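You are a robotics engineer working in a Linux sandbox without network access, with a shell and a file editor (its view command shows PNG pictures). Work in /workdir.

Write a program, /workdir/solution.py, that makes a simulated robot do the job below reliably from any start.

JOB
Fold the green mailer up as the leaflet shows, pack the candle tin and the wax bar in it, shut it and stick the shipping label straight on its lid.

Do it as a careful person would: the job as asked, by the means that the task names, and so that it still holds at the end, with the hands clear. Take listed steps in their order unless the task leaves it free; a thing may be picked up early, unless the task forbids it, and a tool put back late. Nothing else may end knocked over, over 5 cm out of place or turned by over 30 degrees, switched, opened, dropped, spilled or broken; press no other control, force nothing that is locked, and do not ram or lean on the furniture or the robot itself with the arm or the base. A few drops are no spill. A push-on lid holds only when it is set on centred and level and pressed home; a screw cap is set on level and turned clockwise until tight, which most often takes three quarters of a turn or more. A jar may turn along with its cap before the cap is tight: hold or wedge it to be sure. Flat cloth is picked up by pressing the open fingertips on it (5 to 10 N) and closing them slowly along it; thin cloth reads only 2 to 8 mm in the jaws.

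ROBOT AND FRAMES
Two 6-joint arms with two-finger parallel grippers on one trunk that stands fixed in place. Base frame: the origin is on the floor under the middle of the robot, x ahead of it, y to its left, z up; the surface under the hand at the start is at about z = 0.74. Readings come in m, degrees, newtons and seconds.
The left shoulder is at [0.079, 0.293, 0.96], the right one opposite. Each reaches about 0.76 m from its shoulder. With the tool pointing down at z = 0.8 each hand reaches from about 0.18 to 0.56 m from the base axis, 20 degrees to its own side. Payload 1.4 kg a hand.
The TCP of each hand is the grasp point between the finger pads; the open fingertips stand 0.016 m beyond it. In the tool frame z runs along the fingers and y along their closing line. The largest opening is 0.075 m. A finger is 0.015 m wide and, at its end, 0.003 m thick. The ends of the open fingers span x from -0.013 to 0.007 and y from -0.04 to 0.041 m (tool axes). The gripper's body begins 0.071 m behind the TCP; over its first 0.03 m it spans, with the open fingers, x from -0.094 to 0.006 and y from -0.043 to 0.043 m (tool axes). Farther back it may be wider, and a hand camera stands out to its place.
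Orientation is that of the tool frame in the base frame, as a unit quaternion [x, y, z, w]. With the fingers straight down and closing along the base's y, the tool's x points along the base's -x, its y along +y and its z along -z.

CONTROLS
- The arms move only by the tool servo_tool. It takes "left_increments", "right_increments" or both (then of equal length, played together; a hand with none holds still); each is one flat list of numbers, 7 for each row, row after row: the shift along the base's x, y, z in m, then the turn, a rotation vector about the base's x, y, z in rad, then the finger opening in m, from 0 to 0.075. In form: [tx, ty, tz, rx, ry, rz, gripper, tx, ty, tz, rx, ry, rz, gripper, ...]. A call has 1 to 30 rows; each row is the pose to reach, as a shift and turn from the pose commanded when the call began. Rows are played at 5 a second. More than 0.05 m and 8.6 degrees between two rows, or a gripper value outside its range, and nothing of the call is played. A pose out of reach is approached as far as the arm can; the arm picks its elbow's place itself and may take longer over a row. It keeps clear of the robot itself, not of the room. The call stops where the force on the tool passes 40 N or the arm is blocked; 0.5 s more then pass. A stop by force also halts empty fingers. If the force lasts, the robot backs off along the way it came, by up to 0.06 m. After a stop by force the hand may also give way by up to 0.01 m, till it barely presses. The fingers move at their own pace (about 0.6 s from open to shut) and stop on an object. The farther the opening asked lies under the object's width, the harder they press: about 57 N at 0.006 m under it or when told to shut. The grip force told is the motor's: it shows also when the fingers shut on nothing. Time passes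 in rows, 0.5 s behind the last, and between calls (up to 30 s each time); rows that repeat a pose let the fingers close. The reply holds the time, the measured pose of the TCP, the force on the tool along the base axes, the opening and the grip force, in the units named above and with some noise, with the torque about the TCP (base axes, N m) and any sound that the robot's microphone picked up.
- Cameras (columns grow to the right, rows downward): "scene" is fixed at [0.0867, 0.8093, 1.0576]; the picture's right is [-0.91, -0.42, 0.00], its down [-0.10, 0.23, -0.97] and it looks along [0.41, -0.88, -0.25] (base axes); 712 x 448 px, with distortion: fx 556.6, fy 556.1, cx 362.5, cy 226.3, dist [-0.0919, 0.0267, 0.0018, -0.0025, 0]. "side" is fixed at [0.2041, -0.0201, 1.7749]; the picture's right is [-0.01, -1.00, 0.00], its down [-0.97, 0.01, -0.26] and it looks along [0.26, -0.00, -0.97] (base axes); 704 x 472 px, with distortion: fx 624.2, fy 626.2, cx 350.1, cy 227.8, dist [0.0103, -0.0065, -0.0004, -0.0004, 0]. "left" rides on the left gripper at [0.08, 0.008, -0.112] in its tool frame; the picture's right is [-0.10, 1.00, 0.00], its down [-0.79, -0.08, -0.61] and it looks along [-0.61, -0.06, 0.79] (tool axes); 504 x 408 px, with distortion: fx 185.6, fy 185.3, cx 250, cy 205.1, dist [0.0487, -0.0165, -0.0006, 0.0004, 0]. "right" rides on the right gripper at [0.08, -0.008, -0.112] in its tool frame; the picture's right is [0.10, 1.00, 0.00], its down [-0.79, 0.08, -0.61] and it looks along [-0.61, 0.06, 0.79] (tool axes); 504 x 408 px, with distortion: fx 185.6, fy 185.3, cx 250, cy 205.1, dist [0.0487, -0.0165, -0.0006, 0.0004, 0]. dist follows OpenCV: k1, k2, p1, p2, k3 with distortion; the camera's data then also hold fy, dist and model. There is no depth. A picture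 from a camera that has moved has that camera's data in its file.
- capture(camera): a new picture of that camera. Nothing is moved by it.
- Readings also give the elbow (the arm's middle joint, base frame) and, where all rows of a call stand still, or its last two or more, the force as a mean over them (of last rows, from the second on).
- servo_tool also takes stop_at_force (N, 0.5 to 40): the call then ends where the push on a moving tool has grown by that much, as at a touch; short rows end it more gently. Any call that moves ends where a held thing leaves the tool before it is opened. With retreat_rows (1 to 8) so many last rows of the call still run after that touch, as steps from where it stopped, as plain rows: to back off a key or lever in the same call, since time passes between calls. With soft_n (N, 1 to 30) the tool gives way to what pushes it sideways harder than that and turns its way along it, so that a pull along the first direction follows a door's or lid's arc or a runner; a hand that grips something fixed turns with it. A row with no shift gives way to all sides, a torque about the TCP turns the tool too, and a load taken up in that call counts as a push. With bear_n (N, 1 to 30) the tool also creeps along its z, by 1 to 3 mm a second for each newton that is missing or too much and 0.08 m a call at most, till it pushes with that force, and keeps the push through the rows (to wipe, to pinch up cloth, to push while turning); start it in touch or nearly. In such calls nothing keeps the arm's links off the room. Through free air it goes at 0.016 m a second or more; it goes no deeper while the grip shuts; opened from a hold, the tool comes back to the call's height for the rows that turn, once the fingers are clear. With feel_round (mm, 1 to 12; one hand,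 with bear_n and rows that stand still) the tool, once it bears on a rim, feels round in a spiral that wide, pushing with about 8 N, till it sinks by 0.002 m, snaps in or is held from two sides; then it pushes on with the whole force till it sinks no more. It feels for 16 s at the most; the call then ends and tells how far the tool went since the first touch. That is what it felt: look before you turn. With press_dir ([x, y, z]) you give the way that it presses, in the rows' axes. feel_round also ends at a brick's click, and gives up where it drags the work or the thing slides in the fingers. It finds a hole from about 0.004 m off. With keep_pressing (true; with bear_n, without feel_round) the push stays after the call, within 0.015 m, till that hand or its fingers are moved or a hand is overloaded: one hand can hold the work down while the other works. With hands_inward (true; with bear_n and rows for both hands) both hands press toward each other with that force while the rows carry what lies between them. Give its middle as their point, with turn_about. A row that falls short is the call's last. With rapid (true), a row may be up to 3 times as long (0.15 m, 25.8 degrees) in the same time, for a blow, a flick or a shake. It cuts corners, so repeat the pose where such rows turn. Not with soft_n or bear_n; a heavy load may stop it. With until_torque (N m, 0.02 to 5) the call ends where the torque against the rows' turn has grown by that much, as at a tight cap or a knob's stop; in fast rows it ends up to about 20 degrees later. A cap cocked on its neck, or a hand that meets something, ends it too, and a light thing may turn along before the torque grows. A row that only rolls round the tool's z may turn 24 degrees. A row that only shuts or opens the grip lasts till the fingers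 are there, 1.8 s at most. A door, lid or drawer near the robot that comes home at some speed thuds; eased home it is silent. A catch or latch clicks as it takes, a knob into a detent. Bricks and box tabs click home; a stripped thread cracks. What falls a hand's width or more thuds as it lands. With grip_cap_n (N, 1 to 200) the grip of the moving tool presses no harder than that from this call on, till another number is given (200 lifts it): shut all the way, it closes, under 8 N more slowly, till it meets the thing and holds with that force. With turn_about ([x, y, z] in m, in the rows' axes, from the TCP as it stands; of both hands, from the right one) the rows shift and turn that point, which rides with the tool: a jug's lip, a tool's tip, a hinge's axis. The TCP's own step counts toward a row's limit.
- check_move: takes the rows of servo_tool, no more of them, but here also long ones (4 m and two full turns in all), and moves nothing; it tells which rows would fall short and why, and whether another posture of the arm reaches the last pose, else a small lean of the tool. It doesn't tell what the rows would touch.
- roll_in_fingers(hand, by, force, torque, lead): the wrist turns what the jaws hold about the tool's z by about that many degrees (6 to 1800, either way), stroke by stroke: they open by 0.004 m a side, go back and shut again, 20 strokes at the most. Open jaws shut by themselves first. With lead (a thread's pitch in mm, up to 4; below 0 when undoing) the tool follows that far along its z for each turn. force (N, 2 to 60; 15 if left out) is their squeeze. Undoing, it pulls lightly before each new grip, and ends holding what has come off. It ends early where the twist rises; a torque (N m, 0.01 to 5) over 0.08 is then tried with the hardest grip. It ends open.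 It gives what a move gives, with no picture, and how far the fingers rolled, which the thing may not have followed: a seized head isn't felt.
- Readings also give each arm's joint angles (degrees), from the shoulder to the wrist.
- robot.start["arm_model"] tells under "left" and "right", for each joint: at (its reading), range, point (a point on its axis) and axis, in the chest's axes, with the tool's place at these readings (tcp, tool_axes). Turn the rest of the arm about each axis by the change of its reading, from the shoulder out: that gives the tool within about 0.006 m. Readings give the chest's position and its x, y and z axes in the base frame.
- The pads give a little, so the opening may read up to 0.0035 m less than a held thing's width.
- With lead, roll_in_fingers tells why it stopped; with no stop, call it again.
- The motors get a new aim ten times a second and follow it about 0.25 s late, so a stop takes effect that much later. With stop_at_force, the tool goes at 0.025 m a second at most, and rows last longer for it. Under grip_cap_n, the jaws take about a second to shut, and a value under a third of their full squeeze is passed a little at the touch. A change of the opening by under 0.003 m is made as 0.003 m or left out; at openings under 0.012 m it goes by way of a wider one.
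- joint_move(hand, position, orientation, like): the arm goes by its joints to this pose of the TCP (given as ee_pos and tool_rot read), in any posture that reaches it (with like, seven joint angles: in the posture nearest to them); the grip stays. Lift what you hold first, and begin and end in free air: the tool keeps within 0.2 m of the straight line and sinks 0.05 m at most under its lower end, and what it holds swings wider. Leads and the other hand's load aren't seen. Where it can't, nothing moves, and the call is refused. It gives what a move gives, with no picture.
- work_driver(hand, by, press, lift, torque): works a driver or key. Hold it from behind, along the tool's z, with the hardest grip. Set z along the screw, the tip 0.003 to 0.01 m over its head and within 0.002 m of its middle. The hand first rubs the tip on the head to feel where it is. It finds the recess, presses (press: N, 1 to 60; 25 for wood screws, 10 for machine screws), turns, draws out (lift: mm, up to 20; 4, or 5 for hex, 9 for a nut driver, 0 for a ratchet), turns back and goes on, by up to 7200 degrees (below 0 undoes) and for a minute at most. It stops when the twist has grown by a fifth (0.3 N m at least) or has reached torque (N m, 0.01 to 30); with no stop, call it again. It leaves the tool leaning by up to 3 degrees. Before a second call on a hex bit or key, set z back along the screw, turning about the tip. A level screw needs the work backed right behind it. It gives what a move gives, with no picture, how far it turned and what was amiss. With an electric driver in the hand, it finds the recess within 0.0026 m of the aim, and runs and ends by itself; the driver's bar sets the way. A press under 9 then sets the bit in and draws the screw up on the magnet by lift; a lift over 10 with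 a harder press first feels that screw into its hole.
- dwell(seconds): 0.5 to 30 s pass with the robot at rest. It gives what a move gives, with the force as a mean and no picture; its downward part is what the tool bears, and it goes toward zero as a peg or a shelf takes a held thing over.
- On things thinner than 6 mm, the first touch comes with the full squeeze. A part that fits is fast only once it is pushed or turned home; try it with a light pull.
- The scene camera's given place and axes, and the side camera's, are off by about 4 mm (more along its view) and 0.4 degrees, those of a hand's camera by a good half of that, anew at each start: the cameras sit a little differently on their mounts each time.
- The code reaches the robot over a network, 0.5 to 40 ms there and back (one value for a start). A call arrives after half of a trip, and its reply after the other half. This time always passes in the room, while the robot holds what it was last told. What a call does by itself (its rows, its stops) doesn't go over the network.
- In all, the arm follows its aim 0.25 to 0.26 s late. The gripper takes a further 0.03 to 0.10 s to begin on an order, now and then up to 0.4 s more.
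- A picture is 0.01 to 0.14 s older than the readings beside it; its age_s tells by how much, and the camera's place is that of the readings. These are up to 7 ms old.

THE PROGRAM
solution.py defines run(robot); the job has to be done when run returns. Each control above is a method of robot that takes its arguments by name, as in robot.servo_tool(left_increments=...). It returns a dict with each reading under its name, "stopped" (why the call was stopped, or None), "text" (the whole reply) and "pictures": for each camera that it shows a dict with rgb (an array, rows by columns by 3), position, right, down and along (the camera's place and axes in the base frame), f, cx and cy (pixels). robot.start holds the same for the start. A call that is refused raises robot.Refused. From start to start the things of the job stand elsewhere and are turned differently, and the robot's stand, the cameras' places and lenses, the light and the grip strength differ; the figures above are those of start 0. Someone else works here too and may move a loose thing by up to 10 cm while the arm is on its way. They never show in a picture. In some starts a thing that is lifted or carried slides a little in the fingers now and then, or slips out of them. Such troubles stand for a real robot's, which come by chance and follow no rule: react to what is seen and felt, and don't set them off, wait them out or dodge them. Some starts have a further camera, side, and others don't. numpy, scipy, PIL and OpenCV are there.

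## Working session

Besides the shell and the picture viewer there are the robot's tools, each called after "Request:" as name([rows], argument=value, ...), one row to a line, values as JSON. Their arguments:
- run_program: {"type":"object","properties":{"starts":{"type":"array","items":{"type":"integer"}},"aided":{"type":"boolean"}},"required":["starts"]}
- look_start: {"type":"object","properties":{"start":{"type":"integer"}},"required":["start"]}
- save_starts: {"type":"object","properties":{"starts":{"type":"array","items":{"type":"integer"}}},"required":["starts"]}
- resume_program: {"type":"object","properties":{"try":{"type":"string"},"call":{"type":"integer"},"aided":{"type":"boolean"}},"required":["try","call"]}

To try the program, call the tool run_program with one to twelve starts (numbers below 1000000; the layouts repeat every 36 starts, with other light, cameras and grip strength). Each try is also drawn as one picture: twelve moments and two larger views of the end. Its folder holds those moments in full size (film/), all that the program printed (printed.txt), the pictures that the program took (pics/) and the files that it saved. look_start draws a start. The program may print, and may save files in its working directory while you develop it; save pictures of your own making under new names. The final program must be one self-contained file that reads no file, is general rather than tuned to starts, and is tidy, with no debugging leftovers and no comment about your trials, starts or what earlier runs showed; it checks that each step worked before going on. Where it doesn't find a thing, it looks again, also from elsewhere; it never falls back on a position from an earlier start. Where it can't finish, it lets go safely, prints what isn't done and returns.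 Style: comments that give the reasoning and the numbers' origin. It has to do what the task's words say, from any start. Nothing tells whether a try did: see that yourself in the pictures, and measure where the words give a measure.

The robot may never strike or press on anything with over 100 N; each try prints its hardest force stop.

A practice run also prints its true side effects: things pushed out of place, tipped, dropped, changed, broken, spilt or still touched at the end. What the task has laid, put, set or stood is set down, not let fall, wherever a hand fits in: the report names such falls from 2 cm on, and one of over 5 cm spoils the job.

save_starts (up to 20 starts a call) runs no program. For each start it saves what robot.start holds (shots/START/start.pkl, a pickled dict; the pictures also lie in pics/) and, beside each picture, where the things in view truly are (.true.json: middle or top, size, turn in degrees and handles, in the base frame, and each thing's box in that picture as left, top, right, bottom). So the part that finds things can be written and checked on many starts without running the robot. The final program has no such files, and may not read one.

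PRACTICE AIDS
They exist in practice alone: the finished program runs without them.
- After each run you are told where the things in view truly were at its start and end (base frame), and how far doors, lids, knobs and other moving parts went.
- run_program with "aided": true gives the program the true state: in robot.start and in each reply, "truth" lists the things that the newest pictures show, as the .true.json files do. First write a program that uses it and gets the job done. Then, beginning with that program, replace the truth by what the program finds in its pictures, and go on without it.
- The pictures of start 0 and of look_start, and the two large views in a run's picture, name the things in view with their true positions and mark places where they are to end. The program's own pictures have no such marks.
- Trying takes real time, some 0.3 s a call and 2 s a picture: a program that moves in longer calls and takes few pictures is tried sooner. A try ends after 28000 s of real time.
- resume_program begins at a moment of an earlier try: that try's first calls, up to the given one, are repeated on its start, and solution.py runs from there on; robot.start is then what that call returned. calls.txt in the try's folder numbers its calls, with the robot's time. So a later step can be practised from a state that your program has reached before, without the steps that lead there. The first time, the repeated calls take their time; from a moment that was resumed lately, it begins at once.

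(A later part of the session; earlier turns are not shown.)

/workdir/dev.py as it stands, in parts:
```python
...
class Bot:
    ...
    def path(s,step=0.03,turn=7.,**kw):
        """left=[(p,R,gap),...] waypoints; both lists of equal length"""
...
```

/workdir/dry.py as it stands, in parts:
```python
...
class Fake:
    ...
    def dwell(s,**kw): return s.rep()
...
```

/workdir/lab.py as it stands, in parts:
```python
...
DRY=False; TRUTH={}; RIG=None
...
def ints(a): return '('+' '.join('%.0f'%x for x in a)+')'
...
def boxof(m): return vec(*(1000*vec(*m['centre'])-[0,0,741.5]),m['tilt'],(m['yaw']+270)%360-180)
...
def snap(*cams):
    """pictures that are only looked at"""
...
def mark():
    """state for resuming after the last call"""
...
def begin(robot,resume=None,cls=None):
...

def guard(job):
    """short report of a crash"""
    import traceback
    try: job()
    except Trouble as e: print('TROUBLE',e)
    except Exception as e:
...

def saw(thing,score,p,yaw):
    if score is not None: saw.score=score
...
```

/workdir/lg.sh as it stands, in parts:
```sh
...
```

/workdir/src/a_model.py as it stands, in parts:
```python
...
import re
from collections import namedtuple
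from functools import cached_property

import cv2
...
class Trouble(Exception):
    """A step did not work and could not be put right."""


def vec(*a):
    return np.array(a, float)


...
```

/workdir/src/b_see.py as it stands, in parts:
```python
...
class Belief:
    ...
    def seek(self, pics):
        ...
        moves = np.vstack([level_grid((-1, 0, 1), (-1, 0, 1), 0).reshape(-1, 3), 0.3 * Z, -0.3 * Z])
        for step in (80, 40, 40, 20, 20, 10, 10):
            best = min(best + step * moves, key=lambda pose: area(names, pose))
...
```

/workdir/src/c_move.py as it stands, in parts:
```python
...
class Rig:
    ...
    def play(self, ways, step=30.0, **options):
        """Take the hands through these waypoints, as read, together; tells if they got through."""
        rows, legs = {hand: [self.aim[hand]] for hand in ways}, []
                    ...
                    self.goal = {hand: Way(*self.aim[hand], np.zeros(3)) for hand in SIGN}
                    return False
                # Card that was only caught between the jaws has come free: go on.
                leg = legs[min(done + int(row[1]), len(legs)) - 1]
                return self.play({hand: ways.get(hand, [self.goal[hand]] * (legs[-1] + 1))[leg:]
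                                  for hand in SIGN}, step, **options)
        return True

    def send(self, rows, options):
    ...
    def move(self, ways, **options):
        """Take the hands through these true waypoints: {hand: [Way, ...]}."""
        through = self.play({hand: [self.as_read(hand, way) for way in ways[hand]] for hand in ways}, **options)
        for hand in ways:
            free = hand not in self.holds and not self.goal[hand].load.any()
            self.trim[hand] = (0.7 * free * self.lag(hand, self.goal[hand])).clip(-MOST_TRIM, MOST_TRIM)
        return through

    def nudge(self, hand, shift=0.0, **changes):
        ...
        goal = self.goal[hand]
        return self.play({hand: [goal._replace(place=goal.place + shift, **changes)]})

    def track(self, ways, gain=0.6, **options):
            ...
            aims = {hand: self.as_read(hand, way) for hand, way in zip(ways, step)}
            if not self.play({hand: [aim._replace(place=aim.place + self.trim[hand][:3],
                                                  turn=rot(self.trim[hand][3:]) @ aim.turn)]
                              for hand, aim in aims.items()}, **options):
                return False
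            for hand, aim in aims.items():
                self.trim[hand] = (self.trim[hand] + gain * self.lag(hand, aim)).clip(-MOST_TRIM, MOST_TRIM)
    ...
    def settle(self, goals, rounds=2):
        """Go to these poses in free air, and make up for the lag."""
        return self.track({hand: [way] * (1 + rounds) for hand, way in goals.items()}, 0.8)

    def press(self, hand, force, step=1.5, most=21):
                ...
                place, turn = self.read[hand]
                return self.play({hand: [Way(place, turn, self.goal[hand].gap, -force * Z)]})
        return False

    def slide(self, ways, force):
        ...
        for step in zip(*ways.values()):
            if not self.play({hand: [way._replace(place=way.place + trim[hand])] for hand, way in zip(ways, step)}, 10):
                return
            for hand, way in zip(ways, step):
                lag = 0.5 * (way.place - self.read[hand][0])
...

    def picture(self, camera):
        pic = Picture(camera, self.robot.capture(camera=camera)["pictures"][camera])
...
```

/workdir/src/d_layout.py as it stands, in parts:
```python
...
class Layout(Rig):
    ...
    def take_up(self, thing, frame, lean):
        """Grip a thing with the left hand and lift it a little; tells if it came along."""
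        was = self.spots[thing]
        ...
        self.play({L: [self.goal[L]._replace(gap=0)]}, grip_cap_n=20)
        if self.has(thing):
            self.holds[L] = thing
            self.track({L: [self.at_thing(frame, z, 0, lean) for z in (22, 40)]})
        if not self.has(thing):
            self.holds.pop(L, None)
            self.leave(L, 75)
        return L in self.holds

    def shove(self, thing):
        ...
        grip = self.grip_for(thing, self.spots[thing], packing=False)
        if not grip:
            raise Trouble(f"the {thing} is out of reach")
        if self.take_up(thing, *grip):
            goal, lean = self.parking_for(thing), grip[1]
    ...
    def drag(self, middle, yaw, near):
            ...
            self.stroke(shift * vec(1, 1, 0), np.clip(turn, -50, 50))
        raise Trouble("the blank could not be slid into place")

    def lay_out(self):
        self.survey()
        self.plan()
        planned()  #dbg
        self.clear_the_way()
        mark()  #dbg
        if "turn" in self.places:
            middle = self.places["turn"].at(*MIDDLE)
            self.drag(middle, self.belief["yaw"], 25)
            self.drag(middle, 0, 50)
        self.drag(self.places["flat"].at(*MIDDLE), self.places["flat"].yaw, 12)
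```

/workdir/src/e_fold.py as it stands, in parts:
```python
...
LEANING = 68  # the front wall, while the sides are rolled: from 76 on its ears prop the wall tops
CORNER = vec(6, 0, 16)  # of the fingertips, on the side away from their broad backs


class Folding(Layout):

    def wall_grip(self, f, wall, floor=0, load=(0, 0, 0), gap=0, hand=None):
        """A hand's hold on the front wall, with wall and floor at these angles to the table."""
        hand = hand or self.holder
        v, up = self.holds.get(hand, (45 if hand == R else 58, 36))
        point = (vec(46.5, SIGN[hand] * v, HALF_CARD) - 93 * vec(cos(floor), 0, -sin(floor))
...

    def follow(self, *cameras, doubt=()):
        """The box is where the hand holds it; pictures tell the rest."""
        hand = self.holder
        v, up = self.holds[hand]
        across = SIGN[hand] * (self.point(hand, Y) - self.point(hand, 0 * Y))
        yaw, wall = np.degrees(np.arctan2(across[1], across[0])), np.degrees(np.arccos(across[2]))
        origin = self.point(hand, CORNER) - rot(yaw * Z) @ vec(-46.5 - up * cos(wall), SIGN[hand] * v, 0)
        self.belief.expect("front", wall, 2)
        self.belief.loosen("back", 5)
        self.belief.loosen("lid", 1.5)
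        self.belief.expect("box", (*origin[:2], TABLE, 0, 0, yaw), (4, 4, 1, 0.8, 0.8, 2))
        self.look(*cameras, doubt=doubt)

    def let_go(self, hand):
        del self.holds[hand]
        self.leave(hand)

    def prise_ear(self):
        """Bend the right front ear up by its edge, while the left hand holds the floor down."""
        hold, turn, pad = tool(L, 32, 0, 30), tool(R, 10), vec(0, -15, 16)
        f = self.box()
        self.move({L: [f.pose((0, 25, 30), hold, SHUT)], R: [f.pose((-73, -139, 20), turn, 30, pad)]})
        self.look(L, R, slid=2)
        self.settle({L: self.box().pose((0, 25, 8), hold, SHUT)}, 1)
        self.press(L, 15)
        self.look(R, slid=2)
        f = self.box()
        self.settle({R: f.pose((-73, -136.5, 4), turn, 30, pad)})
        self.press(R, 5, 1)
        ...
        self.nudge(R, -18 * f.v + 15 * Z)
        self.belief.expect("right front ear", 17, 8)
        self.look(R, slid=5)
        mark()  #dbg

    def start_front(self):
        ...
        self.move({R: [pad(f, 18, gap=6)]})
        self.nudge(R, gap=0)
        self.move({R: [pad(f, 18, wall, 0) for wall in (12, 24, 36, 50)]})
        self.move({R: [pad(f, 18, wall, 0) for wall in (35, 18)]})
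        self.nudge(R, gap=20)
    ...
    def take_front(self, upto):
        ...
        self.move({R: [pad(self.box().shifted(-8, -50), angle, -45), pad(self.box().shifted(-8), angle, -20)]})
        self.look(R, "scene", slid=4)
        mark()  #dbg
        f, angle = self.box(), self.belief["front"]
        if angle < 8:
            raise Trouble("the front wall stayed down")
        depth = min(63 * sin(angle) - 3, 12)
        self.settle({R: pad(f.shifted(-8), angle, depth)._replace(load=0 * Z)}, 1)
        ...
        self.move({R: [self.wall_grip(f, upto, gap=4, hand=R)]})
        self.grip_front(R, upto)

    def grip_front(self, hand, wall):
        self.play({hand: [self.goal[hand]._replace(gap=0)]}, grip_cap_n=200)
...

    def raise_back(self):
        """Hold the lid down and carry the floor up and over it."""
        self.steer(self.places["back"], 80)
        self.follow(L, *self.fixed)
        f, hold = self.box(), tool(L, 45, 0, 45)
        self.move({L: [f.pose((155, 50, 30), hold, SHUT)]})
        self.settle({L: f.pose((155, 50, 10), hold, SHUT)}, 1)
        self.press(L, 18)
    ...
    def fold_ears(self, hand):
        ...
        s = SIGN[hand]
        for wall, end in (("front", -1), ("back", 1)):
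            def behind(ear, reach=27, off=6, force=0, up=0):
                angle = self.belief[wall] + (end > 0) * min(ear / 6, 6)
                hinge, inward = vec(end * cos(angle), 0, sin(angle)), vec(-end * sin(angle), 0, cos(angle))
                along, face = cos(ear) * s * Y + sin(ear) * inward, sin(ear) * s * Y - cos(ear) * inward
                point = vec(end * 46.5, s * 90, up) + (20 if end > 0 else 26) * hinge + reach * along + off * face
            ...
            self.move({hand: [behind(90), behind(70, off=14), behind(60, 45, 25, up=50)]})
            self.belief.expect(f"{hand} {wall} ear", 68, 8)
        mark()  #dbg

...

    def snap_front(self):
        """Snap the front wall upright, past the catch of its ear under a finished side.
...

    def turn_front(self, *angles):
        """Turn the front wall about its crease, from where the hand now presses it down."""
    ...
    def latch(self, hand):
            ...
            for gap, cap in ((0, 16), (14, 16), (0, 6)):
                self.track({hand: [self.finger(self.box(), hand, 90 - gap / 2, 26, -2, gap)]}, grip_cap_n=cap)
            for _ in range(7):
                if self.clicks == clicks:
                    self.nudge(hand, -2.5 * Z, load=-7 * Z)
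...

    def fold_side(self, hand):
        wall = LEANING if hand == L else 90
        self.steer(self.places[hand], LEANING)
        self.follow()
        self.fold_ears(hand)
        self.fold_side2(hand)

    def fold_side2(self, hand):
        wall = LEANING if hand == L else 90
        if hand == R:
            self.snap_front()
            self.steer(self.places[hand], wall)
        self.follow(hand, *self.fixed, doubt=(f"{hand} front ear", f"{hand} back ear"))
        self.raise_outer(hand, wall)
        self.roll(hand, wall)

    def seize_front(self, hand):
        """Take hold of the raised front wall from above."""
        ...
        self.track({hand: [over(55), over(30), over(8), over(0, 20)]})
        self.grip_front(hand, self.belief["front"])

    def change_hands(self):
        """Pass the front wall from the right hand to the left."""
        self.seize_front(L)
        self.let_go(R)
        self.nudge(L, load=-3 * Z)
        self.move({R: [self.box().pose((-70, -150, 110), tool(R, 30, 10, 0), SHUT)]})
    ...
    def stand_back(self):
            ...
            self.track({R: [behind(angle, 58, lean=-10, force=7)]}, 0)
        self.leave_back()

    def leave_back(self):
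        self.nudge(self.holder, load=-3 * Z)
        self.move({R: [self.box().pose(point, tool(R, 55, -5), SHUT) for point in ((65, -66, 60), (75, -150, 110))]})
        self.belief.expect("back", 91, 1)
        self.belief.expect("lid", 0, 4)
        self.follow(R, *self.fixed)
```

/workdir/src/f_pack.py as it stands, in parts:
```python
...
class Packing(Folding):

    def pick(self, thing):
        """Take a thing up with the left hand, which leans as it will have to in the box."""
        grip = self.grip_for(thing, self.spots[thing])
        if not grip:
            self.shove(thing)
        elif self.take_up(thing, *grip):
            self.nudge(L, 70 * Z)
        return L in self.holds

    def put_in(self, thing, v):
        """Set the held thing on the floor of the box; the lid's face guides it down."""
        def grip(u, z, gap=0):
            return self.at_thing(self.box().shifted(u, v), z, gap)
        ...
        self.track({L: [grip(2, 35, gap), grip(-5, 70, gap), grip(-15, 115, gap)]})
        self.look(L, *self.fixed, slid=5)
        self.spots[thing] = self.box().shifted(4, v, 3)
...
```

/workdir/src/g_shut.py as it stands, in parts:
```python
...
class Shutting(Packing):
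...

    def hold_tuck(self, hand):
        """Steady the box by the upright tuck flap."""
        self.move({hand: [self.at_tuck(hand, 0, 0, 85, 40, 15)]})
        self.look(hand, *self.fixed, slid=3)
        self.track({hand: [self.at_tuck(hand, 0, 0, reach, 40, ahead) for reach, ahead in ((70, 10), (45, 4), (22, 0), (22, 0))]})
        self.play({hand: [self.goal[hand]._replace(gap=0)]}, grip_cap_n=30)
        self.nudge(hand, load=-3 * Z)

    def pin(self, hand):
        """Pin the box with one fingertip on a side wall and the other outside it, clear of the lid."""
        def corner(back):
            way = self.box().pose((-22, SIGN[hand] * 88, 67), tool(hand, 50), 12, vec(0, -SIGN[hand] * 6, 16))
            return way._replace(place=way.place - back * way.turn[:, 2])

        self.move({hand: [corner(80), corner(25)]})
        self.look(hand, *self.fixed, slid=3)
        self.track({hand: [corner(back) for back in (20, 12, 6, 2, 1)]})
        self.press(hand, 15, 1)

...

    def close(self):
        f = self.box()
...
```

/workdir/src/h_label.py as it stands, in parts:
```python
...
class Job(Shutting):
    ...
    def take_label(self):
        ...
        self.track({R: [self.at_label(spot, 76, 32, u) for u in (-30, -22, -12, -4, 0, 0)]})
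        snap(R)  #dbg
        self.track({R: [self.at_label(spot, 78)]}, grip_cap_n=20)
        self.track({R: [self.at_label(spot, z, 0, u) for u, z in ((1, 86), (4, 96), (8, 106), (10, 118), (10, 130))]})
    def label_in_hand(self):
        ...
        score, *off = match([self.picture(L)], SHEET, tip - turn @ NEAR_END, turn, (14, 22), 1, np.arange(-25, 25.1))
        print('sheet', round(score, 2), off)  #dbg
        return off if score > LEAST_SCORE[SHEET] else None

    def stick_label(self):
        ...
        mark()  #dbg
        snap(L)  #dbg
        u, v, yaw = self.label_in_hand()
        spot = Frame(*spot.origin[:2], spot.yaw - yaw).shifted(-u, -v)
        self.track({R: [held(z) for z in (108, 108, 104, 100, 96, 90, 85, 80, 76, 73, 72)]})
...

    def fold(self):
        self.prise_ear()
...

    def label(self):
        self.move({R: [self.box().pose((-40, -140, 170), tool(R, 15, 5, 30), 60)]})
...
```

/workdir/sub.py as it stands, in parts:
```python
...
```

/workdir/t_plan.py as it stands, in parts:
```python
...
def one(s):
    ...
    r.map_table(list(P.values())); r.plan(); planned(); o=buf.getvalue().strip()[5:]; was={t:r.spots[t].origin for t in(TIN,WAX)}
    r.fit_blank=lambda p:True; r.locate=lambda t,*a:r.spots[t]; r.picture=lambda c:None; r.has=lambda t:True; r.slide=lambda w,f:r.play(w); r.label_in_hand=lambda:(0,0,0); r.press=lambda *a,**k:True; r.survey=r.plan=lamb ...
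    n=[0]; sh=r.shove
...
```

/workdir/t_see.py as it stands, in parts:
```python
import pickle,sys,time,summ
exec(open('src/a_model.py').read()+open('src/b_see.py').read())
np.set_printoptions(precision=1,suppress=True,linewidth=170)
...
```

```bash
cd /workdir; sed -i 's/for step in (80, 40, 40, 20, 20, 10, 10):/for step in (80, 40, 40, 20, 20, 10, 10, 10, 5):/' src/b_see.py; cat > rs.sh <<'E'
#!/bin/bash
# rs.sh run start call 'code' : solution.py that resumes ; rs.sh : whole job
if [ -z "$1" ]; then B='begin(robot)'; C='r.lay_out(); mark(); r.fold(); r.pack(); r.close(); r.label()'; else B="begin(robot,($1,$2,$3))"; C="$4"; fi
cat > /workdir/solution.py <<F
import sys; sys.path.insert(0,'/workdir')
from lab import *
def run(robot):
    r=$B
    def job():
        $C
    guard(job)
F
E
chmod +x rs.sh; grep '^MARK' runs/088_start0/log.txt runs/088_start4/log.txt | cut -d' ' -f2,3 | tr '\n' ' '; ./rs.sh 88 0 240 'r.fold_side2(R); r.fold2(); r.pack(); r.close(); r.label()'; python3 t_plan.py f "[0,21]" | cut -c1-260
```

```text
10 lay_out:312 40 job:6 68 prise_ear:71 81 take_front:105 93 raise_front:127 117 raise_back:154 151 fold_ears:175 172 roll:201 193 latch:242 206 change_hands:269 240 fold_ears:175 260 roll:201 28 lay_out:312 58 job:6 90 prise_ear:71 103 take_front:105 115 raise_front:127 145 raise_back:154 179 fold_ears:175 198 roll:201 223 latch:242 236 change_hands:269 270 fold_ears:175 291 roll:201 0 edge 236 fl(385 -15)28 ba(360 -15)79 le(360 -15)16 ri(360 10)16 st(360 40)96 sh(450 25)116 shoves 0 (20, 70) 
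21 edge 352 fl(445 60)60 ba(400 20)64 le(405 20)60 ri(405 -15)28 st(400 40)20 sh(450 25)69 shoves 0 (20, 70) 
```

Request:
resume_program(try="088_start0", call=240, aided=true)

```text
start 0: the program ran to its end; ended at 603 s after 352 calls; force stops 0; side effects: none; picture: runs/089_start0/film.png
truly, at the start (base frame, m): green mailer middle [0.432, -0.019, 0.741], turned -91.0 degrees; candle tin middle [0.351, 0.291, 0.75], turned -88.0 degrees; green mailer inside top [0.436, -0.02, 0.743], turned -91.0 degrees; wax bar middle [0.488, 0.309, 0.749], turned -94.0 degrees; shipping label middle [0.538, -0.319, 0.815], turned -87.0 degrees; green mailer right front ear middle [0.354, -0.128, 0.741], turned to -0.0 degrees (shut 90.0, open 0.0); green mailer front wall middle [0.354, -0.018, 0.741], turned to 0.0 degrees (shut 90.0, open 0.0); green mailer left inner wall middle [0.435, 0.174, 0.741], turned to -0.0 degrees (shut 90.0, open 0.0); green mailer left front ear middle [0.358, 0.092, 0.741], turned to -0.0 degrees (shut 90.0, open 0.0); green mailer left wall top middle [0.435, 0.14, 0.741], turned to -0.0 degrees (shut 90.0, open 0.0); green mailer left outer wall middle [0.434, 0.106, 0.741], turned to -0.0 degrees (shut 90.0, open 0.0); green mailer right outer wall middle [0.43, -0.144, 0.741], turned to -0.0 degrees (shut 90.0, open 0.0); green mailer right wall top middle [0.43, -0.179, 0.741], turned to -0.0 degrees (shut 90.0, open 0.0); green mailer right inner wall middle [0.429, -0.213, 0.741], turned to -0.0 degrees (shut 90.0, open 0.0); green mailer left back ear middle [0.51, 0.089, 0.741], turned to 0.0 degrees (shut 90.0, open 0.0); green mailer right back ear middle [0.507, -0.131, 0.741], turned to 0.0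 degrees (shut 90.0, open 0.0)
truly, at the end (base frame, m): green mailer middle [0.433, 0.018, 0.741], turned -93.0 degrees; shipping label middle [0.43, -0.006, 0.805], turned -96.0 degrees; green mailer lid middle [0.433, 0.018, 0.803], turned to 91.2 degrees (shut 90.0, open 0.0); green mailer back wall middle [0.478, 0.016, 0.773], turned to 91.2 degrees (shut 90.0, open 0.0); green mailer right wall top middle [0.428, -0.072, 0.805], turned to 80.0 degrees (shut 90.0, open 0.0); green mailer front wall middle [0.386, 0.021, 0.773], turned to 89.2 degrees (shut 90.0, open 0.0); green mailer tuck flap middle [0.389, 0.021, 0.773], turned to 88.4 degrees (shut 90.0, open 0.0); green mailer left wall top middle [0.437, 0.108, 0.805], turned to 80.3 degrees (shut 90.0, open 0.0); green mailer right lid wing middle [0.43, -0.064, 0.78], turned to 89.1 degrees (shut 90.0, open 0.0); green mailer right inner wall middle [0.428, -0.068, 0.775], turned to 99.2 degrees (shut 90.0, open 0.0); green mailer right outer wall middle [0.427, -0.075, 0.773], turned to 89.6 degrees (shut 90.0, open 0.0); green mailer left lid wing middle [0.439, 0.1, 0.78], turned to 89.9 degrees (shut 90.0, open 0.0); green mailer left inner wall middle [0.437, 0.104, 0.775], turned to 98.9 degrees (shut 90.0, open 0.0); green mailer left outer wall middle [0.438, 0.112, 0.773], turned to 89.6 degrees (shut 90.0, open 0.0); green mailer left front ear middle [0.411, 0.11, 0.772], turned to 89.4 degrees (shut 90.0, open 0.0); mailer leaflet middle [0.786, 0.022, 0.873], turned -92.0 degrees
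truly, parts that move: green mailer right front ear turns from 90 (shut) to 0 (open) degrees: -0 at the start, -0 to 150.8 on the way, 89.4 at the end; green mailer front wall turns from 90 (shut) to 0 (open) degrees: 0 at the start, -25.1 to 112.7 on the way, 89.2 at the end; green mailer left inner wall turns from 90 (shut) to 0 (open) degrees: -0 at the start, -0 to 106 on the way, 98.9 at the end; green mailer left front ear turns from 90 (shut) to 0 (open) degrees: -0 at the start, -0 to 153.3 on the way, 89.4 at the end; green mailer left wall top turns from 90 (shut) to 0 (open) degrees: -0 at the start, -0 to 101.6 on the way, 80.3 at the end; green mailer left outer wall turns from 90 (shut) to 0 (open) degrees: -0 at the start, -0 to 90.4 on the way, 89.6 at the end; green mailer right outer wall turns from 90 (shut) to 0 (open) degrees: -0 at the start, -7.2 to 90.4 on the way, 89.6 at the end; green mailer right wall top turns from 90 (shut) to 0 (open) degrees: -0 at the start, -0 to 98.5 on the way, 80 at the end
```

```bash
cd /workdir; ./lg.sh 89 0 | cut -c1-120; ./lg.sh 89 0 241 246 | cut -c1-130; python3 - <<'E'
import cv2
im=cv2.imread('/workdir/runs/089_start0/film.png'); print(im.shape); h=im.shape[0]
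cv2.imwrite('/workdir/v/a.png',im[int(h*0.58):])
E
```

```text
 chose 247 Rfe 72>72/75 Rbe 68>74/72
 see 247 follow:36 542 err(-4 4 -1 0 0 0) 
 STOP 275 sweep:199 (right hand): held thing left tool; commanded 
 STOP 277 sweep:199 (right hand): held thing left tool; commanded 
 EXTRA 287 latch:243 {'heard': 'click'}
 see 295 follow:36 428 err(-3 4 -1 0 0 1) 
 see 315 follow:36 293 err(-5 4 -1 0 0 0) 
 saw 323 can 0.31 (351 296 0) err(0 5 0)
 see 336 put_in:22 475 err(-6 3 0 0 0 0) 
 see 358 put_in:29 442 err(-6 4 0 0 0 0) 
 saw 361 wax 0.54 (484 317 -93) err(-4 8 1)
 see 374 put_in:22 468 err(-6 3 0 0 0 0) 
 see 392 put_in:29 424 lid=5/1 err(-6 3 0 0 0 0) 
 see 398 hold_tuck:35 467 lid=5/1 err(-6 3 0 0 0 0) 
 see 429 hold_tuck:35 441 lid=5/0 err(-6 4 0 0 0 -1) 
 see 456 pin:47 403 lid=5/1 err(-6 3 0 0 0 0) 
 chose 470 tuck 50>50/53
 see 470 crease_tuck:59 430 lid=4/-3 err(-4 3 0 0 0 0) 
 STOP 482 shut:89 (right hand): held thing left tool; commanded 
 saw 503 lab 0.62 (540 -322 0) err(2 -3 -3)
 snap 511 
 see 521 stick_label:65 514 err(-7 4 0 0 0 0) 
 snap 526 
sheet 0.72 [np.int64(-8), np.int64(15), np.float64(8.0)]
 snap 592 
241 snap_front:217 L(-66 53 40)~(-66 3 -1)F(1 -1 17)g2 | Lfe=89 Lin=98 Ltop=81 Lout=90 F=83 Rfe=75 Lbe=89 Rbe=72 (467 11 0 0 2)
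242 snap_front:219 L(-55 54 41)~(-9 0 2)F(3 -1 2)g2 | F=88 (402 13 0 0 1)
243 steer:22 L(-56 54 41)~(-3 -1 2)F(4 0 3)g2 | (371 8 0 0 -1)
244 steer:23 L(-55 54 41)~(-3 -1 2)F(4 1 2)g2
(1000, 1280, 3)
```

View /workdir/v/a.png

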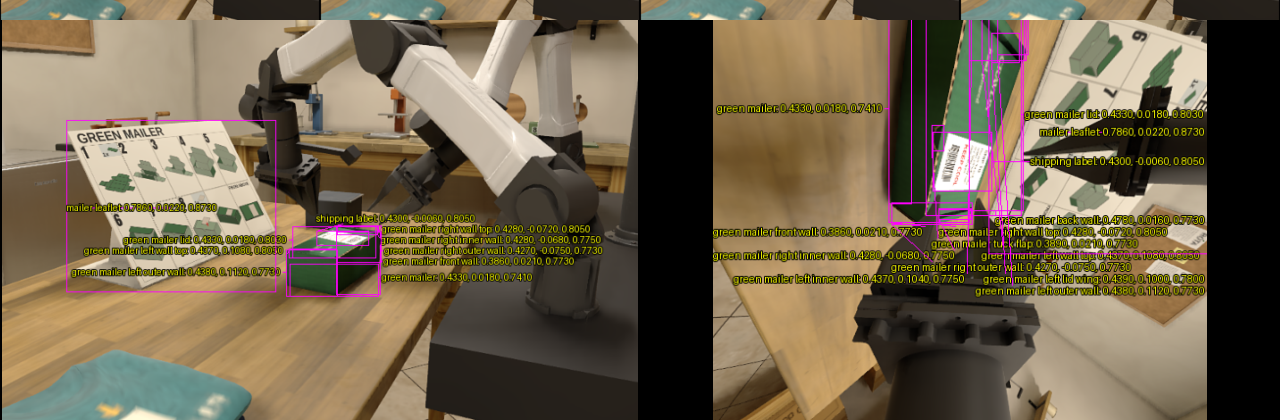

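```bash
cd /workdir; ./lg.sh 89 0 245 320 | grep ' F=\|B=' | cut -c1-140; echo;  ./lg.sh 88 35 348 372 | grep ' F=' | cut -c1-140; echo; ./lg.sh 88 4 290 296 | cut -c1-140; grep -n 'F=' runs/068_start26/log.txt | tail -12 | cut -c1-150
```

```text
248 raise_outer:186 L(-52 56 155)~(-2 -3 3)F(0 0 -2)g2 R(-21 -268 78)~(2 2 1)F(-1 0 1)g3 | B=45 (373 71 116 1 1)
299 stand_back:304 l(-53 54 42)~(1 0 2)F(1 -1 3)g2 R(165 -60 115)~(4 3 3)F(6 0 -2)g4 | F=90 lid=3
300 stand_back:304 l(-53 55 41)~(1 0 2)F(3 -1 2)g2 R(135 -62 138)~(3 3 5)F(8 -1 -1)g4 | B=55
301 stand_back:304 l(-53 55 41)~(1 0 2)F(1 0 3)g2 R(104 -62 155)~(1 4 6)F(6 -1 -1)g4 | lid=5 B=66
303 stand_back:304 l(-54 54 41)~(2 0 2)F(0 -1 2)g2 R(80 -58 91)~(-4 0 1)F(-5 -1 1)g4 | Rwing=2 B=69
306 stand_back:309 l(-55 56 41)~(-1 -3 1)F(-3 0 1)g2 R(59 -53 57)~(8 0 2)F(8 -1 -5)g4 | B=75 (360 36 2 3 -4)
312 leave_back:314 l(-51 56 41)~(8 -1 3)F(-1 0 4)g2 R(95 -145 105)~(-3 1 4)F(0 0 -2)g4 | B=89 lid=1 (352 37 0 0 -2)

350 turn_front:218 L(-54 55 42)~(-12 2 3)F(4 0 11)g2 r(-39 -92 52)~(2 5 5)F(1 -3 -1)g3 | Rfe=90 F=88 Rbe=90 (442 -24 0 1 2)
371 latch:233 l(-51 55 43)~(-7 2 2)F(1 -1 7)g2 R(-2 -87 15)~(3 0 1)F(5 2 -2)g18 | F=89

290 raise_outer:193 L(-69 57 37)~(2 -5 5)F(-4 3 12)g3 r(-20 -93 52)~(-1 3 1)F(1 -3 0)g2 | Rout=90 Rbe=90 (395 50 2 1 2)
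291 raise_outer:193 L(-69 54 37)~(4 1 2)F(-5 4 18)g3 r(-21 -93 52)~(-1 3 1)F(-1 -2 0)g2 | Rfe=91
292 turn_front:218 L(-55 55 42)~(-7 -4 7)F(5 0 4)g3 r(-57 -98 52)~(11 5 2)F(-2 -1 -1)g2 | Rfe=89 Rout=85 F=88 Rbe=86 (410 58 0 0 7)
293 sweep:199 l(-56 57 44)~(-13 -3 4)F(4 1 4)g3 R(-48 -98 104)~(15 6 3)F(-8 -3 -2)g2 | (419 57 4 3 9)
294 sweep:199 l(-55 57 44)~(-14 -3 4)F(6 1 6)g3 R(-47 -81 105)~(22 11 2)F(-12 -6 -3)g2 | Rin=5 Rtop=10 Rout=90 Rbe=90
295 sweep:199 l(-57 55 42)~(-16 -9 7)F(5 2 3)g3 R(-49 -90 91)~(23 12 0)F(-11 -6 2)g46 | Rin=12 Rtop=24 Rfe=91 (424 67 2 1 10)
296 sweep:199 l(-57 56 41)~(-17 -11 7)F(6 3 4)g3 R(-50 -84 76)~(23 11 -1)F(-11 -7 2)g62 | Rtop=51 F=86
1:  see 113 follow:70 565  err(0 3 1 0 -0 0) F=69 Rfe=20 B=50 (387 12 -0 0 -2)
5: t 146 r(-62 -102 153) F(-1 1 -2) l(-13 210 24) F(0 -1 1) F=34 Rout=-2 B=50 (379 -51 88 33 -3)
7: t 148 r(-70 -51 109) F(-2 -2 2) l(-0 187 18) F(6 5 -4) Lin=8 F=40 Ltop=9 Lout=8 (370 -3 42 30 -2)
8: t 149 r(-66 -46 81) F(-0 -2 1) l(-7 163 21) F(4 3 -2) Lin=19 Ltop=21 F=47 Lout=14 B=48 (381 2 22 23 -3)
9: t 150 r(-59 -40 60) F(-2 -1 4) l(-7 149 27) F(4 5 -1) Ltop=29 Lin=16 Lout=19 F=56 Rout=0 (392 9 10 12 -5)
10: t 151 r(-59 -40 51) F(-4 -2 2) l(-6 136 38) F(4 2 -2) Ltop=17 Lin=9 Lout=38 F=62 (394 9 6 6 -5)
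14:turned 160 r(-50 -39 44) lag(-1 3 3) F(-2 -2 4) g2/58N | Lfe=87 F=84 (395 8 0 0 -6)
19:turned 165 r(-63 -38 41) lag(2 2 2) F(1 1 5) g2/58N | F=68
54:turned 250 l(-56 56 48) lag(7 -6 5) F(3 2 -1) g2/58N | Rout=83 F=89 Rbe=84 (383 136 2 3 3)
```

```bash
cd /workdir
python3 - <<'E'
from sub import *
sub('a_model.py','from collections import namedtuple\n','from collections import namedtuple\nfrom contextlib import suppress\n','"""A step did not work and could not be put right."""','"""A step did not work."""',
'''def vec(*a):''','''def require(condition, otherwise):
    if not condition:
        raise Trouble(otherwise)


def attempt(step, recover, tries=4):
    """Do a step; where it fails, put things in order and do it again."""
    for left in range(tries - 1, -1, -1):
        try:
            if left < tries - 1:
                recover()
            return step()
        except Trouble as trouble:
            failed(trouble)  #dbg
            if not left:
                raise


def vec(*a):''')
sub('c_move.py','''together; tells if they got through."""''','''together."""''',
'''                    return False
                # Card''','''                    raise Trouble(f"the arm was stopped ({stop})")
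                # Card''',
'''                                  for hand in SIGN}, step, **options)
        return True
''','''                                  for hand in SIGN}, step, **options)
''','        through = self.play(','        self.play(','''        return through
''','','''        return self.play({hand: [goal._replace(place=goal.place + shift''','''        self.play({hand: [goal._replace(place=goal.place + shift''',
'''            if not self.play({hand: [aim._replace(place=aim.place + self.trim[hand][:3],
                                                  turn=rot(self.trim[hand][3:]) @ aim.turn)]
                              for hand, aim in aims.items()}, **options):
                return False
''','''            self.play({hand: [aim._replace(place=aim.place + self.trim[hand][:3],
                                           turn=rot(self.trim[hand][3:]) @ aim.turn)]
                       for hand, aim in aims.items()}, **options)
''','''.clip(-MOST_TRIM, MOST_TRIM)
        return True
''','''.clip(-MOST_TRIM, MOST_TRIM)
''','        return self.track(','        self.track(','''-force * Z)]})
        return False
''','''-force * Z)]})
        raise Trouble(f"the {hand} hand found nothing to press on")
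''','''            if not self.play({hand: [way._replace(place=way.place + trim[hand])] for hand, way in zip(ways, step)}, 10):
                return
''','''            self.play({hand: [way._replace(place=way.place + trim[hand])] for hand, way in zip(ways, step)}, 10)
''','''    def picture(self, camera):''','''    def retire(self, *hands):
        """Let go, back out along the fingers, and wait high up beside the box."""
        for hand in hands:
            self.holds.pop(hand, None)
            with suppress(Trouble):
                self.leave(hand, min(75, self.width[hand] + 16), 40 * (self.point(hand)[2] < TABLE + 200))
        for hand in hands:
            self.nudge(hand, max(0, TABLE + 160 - self.point(hand)[2]) * Z)
        self.move({hand: [Frame(330, np.clip(self.belief["y"], -50, 100) + SIGN[hand] * 200).pose(
            (0, 0, 180), tool(hand, 15, 5), 30)] for hand in hands})

    def picture(self, camera):''')

# layout
sub('d_layout.py','''        raise Trouble("the blank could not be slid into place")
''','''        raise Trouble("the blank could not be slid into place")

    def find_blank_again(self):
        self.retire(L, R)
        self.fit_blank([self.picture(camera) for camera in (*self.fixed, L, R)])

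    def place_blank(self, near=12):
        flat = self.places["flat"]
        self.drag(flat.at(*MIDDLE), flat.yaw, near)

    def turn_blank(self):
        """Turn a blank that lies the wrong way round, where there is room for it to swing."""
        if abs(wrap(self.belief["yaw"])) > 50 and "turn" in self.places:
            middle = self.places["turn"].at(*MIDDLE)
            self.drag(middle, self.belief["yaw"], 25)
            self.drag(middle, 0, 50)
''')
cut('d_layout.py','        self.clear_the_way()\n',None,'''        attempt(self.clear_the_way, self.find_blank_again)
        mark()  #dbg
        attempt(self.turn_blank, self.find_blank_again)
        attempt(self.place_blank, self.find_blank_again)
''')
sub('d_layout.py','''        if self.has(thing):
            self.holds[L] = thing
            self.track({L: [self.at_thing(frame, z, 0, lean) for z in (22, 40)]})
        if not self.has(thing):
            self.holds.pop(L, None)
            self.leave(L, 75)
        return L in self.holds
''','''        require(self.has(thing), f"the fingers missed the {thing}")
        self.holds[L] = thing
        self.track({L: [self.at_thing(frame, z, 0, lean) for z in (22, 40)]})
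        require(self.has(thing), f"the {thing} slipped")
        return True
''','tells if it came along','tells if it was still there','''        if not grip:
            raise Trouble(f"the {thing} is out of reach")
''','''        require(grip, f"the {thing} is out of reach")
''')

# folding
cut('e_fold.py','    def follow(self','    def let_go','''    def follow(self, *cameras, doubt=()):
        """The box is where the hand holds it; pictures tell the rest, and whether it slid in the fingers."""
        hand = self.holder
        if hand not in self.holds:
            return self.look(*cameras, slid=5, doubt=doubt)
        require(self.has_card(hand), "the front wall has left the fingers")
        v, up = self.holds[hand]
        across = SIGN[hand] * (self.point(hand, Y) - self.point(hand, 0 * Y))
        yaw, wall = heading(across), np.degrees(np.arccos(across[2]))
        origin = self.point(hand, CORNER) - rot(yaw * Z) @ vec(-46.5 - up * cos(wall), SIGN[hand] * v, 0)
        self.belief.expect("front", wall, 2)
        self.belief.loosen("back", 5)
        self.belief.loosen("lid", 1.5)
        self.belief.expect("box", (*origin[:2], TABLE, 0, 0, yaw), (4, 4, 1, 0.8, 0.8, 2))
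        self.look(*cameras, doubt=doubt)
        if cameras:
            self.holds[hand] = self.hold_of(hand)

    def has_card(self, hand):
        """A wall of 3 mm reads 2 to 3 in the jaws."""
        return 1 < self.width[hand] < 6

    def hold_of(self, hand):
        """How far from the middle of the front wall, and how far up it, the fingertips are."""
        _, v, z = self.box().local(self.point(hand, CORNER))
        return SIGN[hand] * v, z / sin(self.belief["front"])

''')
cut('e_fold.py','    def prise_ear','        self.look(R, slid=2)','''    def hold_floor(self):
        """Hold the flat blank down with the left hand."""
        turn = tool(L, 32, 0, 30)
        self.place_blank(25)
        f = self.box()
        self.move({L: [f.pose((0, 25, 30), turn, SHUT)], R: [f.pose((-73, -139, 35), tool(R, 10), 30, vec(0, -15, 16))]})
        self.look(L, R, *self.fixed, slid=2)
        require(np.linalg.norm(self.box().origin - f.origin) < 20, "the blank was moved")
        self.settle({L: self.box().pose((0, 25, 8), turn, SHUT)}, 1)
        self.press(L, 15)

    def prise_ear(self):
        """Bend the right front ear up by its edge."""
        turn, pad = tool(R, 10), vec(0, -15, 16)
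        self.move({R: [self.box().pose((-73, -139, 20), turn, 30, pad)]})
''')
sub('e_fold.py','''        self.belief.expect("right front ear", 17, 8)
        self.look(R, slid=5)
''','''        self.belief.expect("right front ear", 15, 8)
        self.look(R, slid=5)
        require(self.belief["right front ear"] > 12, "the ear stayed down")
''','''        self.nudge(R, gap=0)
        self.move({R: [pad(f, 18, wall, 0) for wall in (12''','''        self.nudge(R, gap=0)
        require(self.has_card(R), "the fingers missed the ear")
        self.move({R: [pad(f, 18, wall, 0) for wall in (12''',
'''        if angle < 8:
            raise Trouble("the front wall stayed down")
''','''        require(angle > 8, "the front wall stayed down")
''','self.look(R, "scene", slid=4)','self.look(R, *self.fixed, slid=4)')
cut('e_fold.py','    def grip_front','    def raise_back','''    def grip_front(self, hand):
        self.play({hand: [self.goal[hand]._replace(gap=0)]}, grip_cap_n=200)
        require(self.has_card(hand), "the fingers missed the front wall")
        self.holder, self.holds[hand] = hand, self.hold_of(hand)

    def raise_front(self):
        """The flat card gives no hold, so the wall is raised in stages: ear, ear's grip, wall's edge."""
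        if self.belief["front"] > 50:
            return self.seize_front(R)
        self.hold_floor()
        if self.belief["front"] < 12:
            if self.belief["right front ear"] < 14:
                self.prise_ear()
            self.start_front()
        self.take_front(80)
        self.nudge(L, load=0 * Z)
        self.nudge(L, 25 * Z + 10 * self.box().v)
        self.follow(L, R, *self.fixed)
        mark()  #dbg

    def stand_off(self):
        """After a mishap with the flat blank: take both hands away, and see how far the work has got."""
        self.retire(L, R)
        self.belief.loosen("right front ear", 6)
        self.look(L, R, *self.fixed, slid=6, doubt=["front", "right front ear"])

    def regain(self):
        """After a mishap with the box in hand: take the free hand away, and grip anew if need be."""
        hand = self.holder
        self.retire(OTHER[hand])
        with suppress(Trouble):
            if hand in self.holds:
                self.steer(self.box(), 80)
                self.follow(OTHER[hand], *self.fixed, doubt=["back"])
                if np.linalg.norm(vec(*self.holds[hand]) - HOLD[hand]) < 22:
                    return
        self.retire(hand)
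        self.look(L, R, *self.fixed, slid=6, doubt=["front", "back"])
        self.seize_front(hand)

''')
sub('e_fold.py','''        self.grip_front(R, upto)''','''        self.belief.expect("front", upto, 3)
        self.grip_front(R)''','self.grip_front(hand, self.belief["front"])','self.grip_front(hand)','(45 if hand == R else 58, 36)','HOLD[hand]',
'''CORNER = vec''','''HOLD = {L: (58, 36), R: (45, 36)}  # on the front wall: from its middle, and up from its crease
CORNER = vec''',
'''        self.follow(L, *self.fixed)
        mark()  #dbg

    def fold_ears''','''        self.follow(L, *self.fixed, doubt=["back"])
        require(self.belief["back"] > 34, "the back wall stayed down")
        mark()  #dbg

    def fold_ears''',
'''        for wall, end in (("front", -1), ("back", 1)):
''','''        for wall, end in (("front", -1), ("back", 1)):
            if self.belief[f"{hand} {wall} ear"] > 55:
                continue

''',
'''            self.belief.expect(f"{hand} {wall} ear", 68, 8)
''','''            self.belief.expect(f"{hand} {wall} ear", 72, 6)
''',
'''                self.track({hand: [self.finger(self.box(), hand, 90 - gap / 2, 26, -2, gap)]}, grip_cap_n=cap)
''','''                self.track({hand: [self.finger(self.box(), hand, 90 - gap / 2, 26, -2, gap)]}, grip_cap_n=cap)
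            require(6 < self.width[hand] < 15, f"the {hand} inner wall did not come down")  # three plies
''')
cut('e_fold.py','    def snap_front','    def turn_front','')
cut('e_fold.py','    def fold_side(self','    def seize_front','''    def fold_side(self, hand):
        """Ears, outer wall, inner wall.  Once a side is done, the front wall can stand upright."""
        wall, ears = LEANING if hand == L else 91, [f"{hand} front ear", f"{hand} back ear"]
        self.steer(self.places[hand], LEANING)
        self.follow()
        self.fold_ears(hand)
        if wall != LEANING:
            self.steer(self.places[hand], 98)
            self.steer(self.places[hand], wall)
        self.follow(hand, *self.fixed, doubt=ears)
        require(min(self.belief[ear] for ear in ears) > 45, f"a {hand} ear stayed out")
        self.raise_outer(hand, wall)
        self.roll(hand, wall)

''')
sub('e_fold.py','''        self.seize_front(L)
        self.let_go(R)
''','''        if L not in self.holds:
            self.seize_front(L)
        if R in self.holds:
            self.let_go(R)
''','''        self.leave_back()

    def leave_back(self):
''','','''        self.belief.expect("back", 91, 1)
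        self.belief.expect("lid", 0, 4)
        self.follow(R, *self.fixed)
''','''        self.belief.expect("back", 91, 1)
        self.belief.expect("lid", 0, 4)
        self.follow(R, *self.fixed, doubt=["back", "lid"])
        require(self.belief["back"] > 80, "the back wall did not snap upright")
        self.belief.expect("back", 91, 1)

    def set_down(self):
        """Leave the box where it is to be packed and shut."""
        self.move({R: [Frame(330, self.belief["y"] - 250).pose((0, 0, 170), tool(R, 20), SHUT)]})
        self.steer(self.places["shut"], 91)
        self.follow()
        self.let_go(L)
        self.look(L, *self.fixed, slid=3, doubt=["front"])
        require(self.belief["front"] > 80, "the front wall did not snap upright")
        self.belief.expect("front", 90, 1)
        mark()  #dbg

    def stand_up(self):
        self.stand_back()
        self.set_down()

    def fold(self):
        attempt(self.raise_front, self.stand_off, 6)
        for step in (self.raise_back, lambda: self.fold_side(L), self.change_hands, lambda: self.fold_side(R),
                     self.stand_up):
            attempt(step, self.regain)
''','''class Folding(Layout):
''','''class Folding(Layout):
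    holder = R
''')
cut('h_label.py','    def fold(self','    def label(self','')
sub('/workdir/lab.py','def saw(thing',"""def failed(t): print('  FAILED',RIG.robot.n,str(t)[:90],[(f.name,f.lineno) for f in __import__('traceback').extract_tb(t.__traceback__) if 'c_move' not in f.filename][-1])
def saw(thing""")
E
sed -i 's/r.has=lambda t:True;/r.has=lambda t:True; r.has_card=lambda h:True; lab.require=lambda *a:0;/' t_plan.py; python3 t_plan.py f "[1,2]" | cut -c1-260; ./rs.sh
```

```text
1 edge 288 fl(385 -15)100 ba(360 -15)117 le(380 -15)69 ri(375 -30)64 st(360 40)109 sh(450 25)156 shoves 1 c(321 145)>(350 292) (20, 70) 
2 edge 336 fl(430 45)22 ba(395 5)64 le(400 40)18 ri(400 80)8 st(395 80)117 sh(450 15)120 shoves 1 w(546 280)>(503 340) (20, 70) 
```

```bash
cd /workdir; python3 - <<'E'
from sub import *
cut('f_pack.py','    def pick(self','    def put_in','''    def pick(self, thing):
        """Take a thing up with the left hand, which leans as it will have to in the box."""
        self.move({L: [self.box().pose((-60, 200, 130), tool(L, 0, 25), 60)]})
        for _ in range(5):
            grip = self.grip_for(thing, self.spots[thing])
            if not grip:
                self.shove(thing)
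            elif self.take_up(thing, *grip):
                return self.nudge(L, 70 * Z)
        raise Trouble(f"the {thing} could not be taken up")

''')
cut('f_pack.py','        self.look(L, *self.fixed, slid=5)',None,'''        require(self.lies_inside(thing), f"the {thing} is not seen in the box")

    def lies_inside(self, thing):
        pics = self.look(L, *self.fixed, slid=5)
        spot = self.locate(thing, pics, self.box().shifted(z=3), 70)
        inside = bool(spot) and np.all(np.abs(self.box().local(spot.origin)[:2]) < (30, 70))
        if inside:
            self.spots[thing] = spot
        return inside or True

    def pack_one(self, thing, v):
        if L not in self.holds:
            self.pick(thing)
        self.put_in(thing, v)
        mark()  #dbg

    def lift_clear(self):
        """After a mishap in packing: lift the thing if the hand still has it, else take the hand away."""
        if L in self.holds and self.has(self.holds[L]):
            self.nudge(L, (TABLE + 125 - self.point(L)[2]) * Z)
        else:
            self.retire(L)

    def pack(self):
        for thing, v in ((TIN, -28), (WAX, 35)):
            attempt(lambda: self.pack_one(thing, v), self.lift_clear, 5)
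''')
cut('g_shut.py','    def hold_tuck','    def pin(','''    def hold_tuck(self, hand):
        """Steady the box by the tuck flap, and hold it upright."""
        def near(reach, ahead=0, gap=40):
            return self.at_tuck(hand, lid, tuck, reach, gap, min(lid + tuck + ahead, 75))

        lid, tuck = self.belief["lid"], self.belief["tuck"]
        self.move({hand: [self.box().pose((20, SIGN[hand] * 130, 240), tool(hand, 32, 15, 75), 40), near(85, 15)]})
        self.look(hand, *self.fixed, slid=3)
        self.track({hand: [near(70, 10), near(45, 4), near(22), near(22)]})
        self.play({hand: [self.goal[hand]._replace(gap=0)]}, grip_cap_n=30)
        require(self.has_card(hand), "the fingers missed the tuck flap")
        self.move({hand: [self.at_tuck(hand, 0, 0, 22, 0, press=3)]})
        for name in ("lid", "tuck"):
            self.belief.expect(name, 0, 3)

''')
cut('g_shut.py','    def close(self',None,'''    def crease_wings(self):
        """Each hand creases the wing on its side while the other holds the tuck flap; the right one last."""
        if self.belief["right wing"] < 70:
            self.move({R: [self.box().pose((0, -170, 200), tool(R, 30, 0, 60), 20)]})
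            self.hold_tuck(L)
            self.crease_wing(R)
            self.leave(L)
            self.move({L: [self.box().pose((40, 170, 220), tool(L, 40, 10, 90), 20)]})
        self.hold_tuck(R)
        if self.belief["left wing"] < 70:
            self.crease_wing(L)
        mark()  #dbg

    def close_once(self):
        self.crease_wings()
        self.pin(L)
        self.crease_tuck(R)
        self.shut(R)
        self.robot.dwell(seconds=10)  # a crease that is held gives up some of its spring
        self.leave(R, 62)
        self.leave(L, 12)
        for name, angle in (("lid", 91), ("tuck", 90), ("left wing", 90), ("right wing", 90)):
            self.belief.expect(name, angle, 2)
        self.look(L, R, *self.fixed, slid=3, doubt=["lid", "tuck"])
        require(self.belief["lid"] > 84 and self.belief["tuck"] > 75, "the lid did not stay shut")
        mark()  #dbg

    def see_lid(self):
        self.retire(L, R)
        self.look(L, R, *self.fixed, slid=6, doubt=["lid", "tuck", "left wing", "right wing"])

    def close(self):
        self.move({L: [self.box().pose((-30, 33, 180), tool(L, 0, 30), 40)]})
        attempt(self.close_once, self.see_lid, 1)
''')
sub('g_shut.py','''        self.move({hand: [corner(80), corner(25)]})
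        self.look(hand, *self.fixed, slid=3)
''','''        self.move({hand: [corner(80), corner(25)]})
        self.look(hand, *self.fixed, slid=3, doubt=["left wing", "right wing"])
        require(min(self.belief["left wing"], self.belief["right wing"]) > 70, "a wing stayed out")
''')
sub('h_label.py','''        snap(L)  #dbg
        u, v, yaw = self.label_in_hand()
''','''        u, v, yaw = self.label_in_hand()
''','''        print('sheet', round(score, 2), off)  #dbg
        return off if score > LEAST_SCORE[SHEET] else None
''','''        print('  sheet', round(score, 2), ints(off))  #dbg
        require(score > LEAST_SCORE[SHEET], "the label is not in the fingers")
        return off
''','        snap(R)  #dbg\n','')
sub('/workdir/lab.py',"def guard(job):","""def verdict():
    if DRY: return
    snap(*RIG.fixed); T=RIG.robot.fresh; m=TRUTH.get('green mailer'); t=TRUTH.get('shipping label'); b=boxof(m)
    print('END',RIG.robot.n,'lab'+ints([*(rot(-b[4]*Z)@(1000*vec(*t['centre'])-[b[0],b[1],740])),wrap(t['yaw']+90-b[4])]),*['%s=%.0f'%(k,TRUTH[k]['now']) for k in('lid','tuck','F','B','Lwing','Rwing') if k in TRUTH])
def guard(job):""","    try: job()\n","    try: job(); verdict()\n")
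E
python3 t_plan.py f "[3,5]" | cut -c1-260
```

```text
3 edge 200 fl(365 105)-12 ba(360 65)20 le(360 105)-12 ri(360 135)-32 st(360 115)52 sh(450 25)24 shoves 1 w(567 325)>(534 364) (25, 70) stroke:-3br
5 edge 248 fl(360 95)8 ba(360 105)8 le(360 70)-27 ri(360 65)-27 st(360 135)-20 sh(455 25)-58 shoves 1 w(517 379)>(502 404) (20, 70) find_below:-2bl take_up:-2bl pick:-2bl
```

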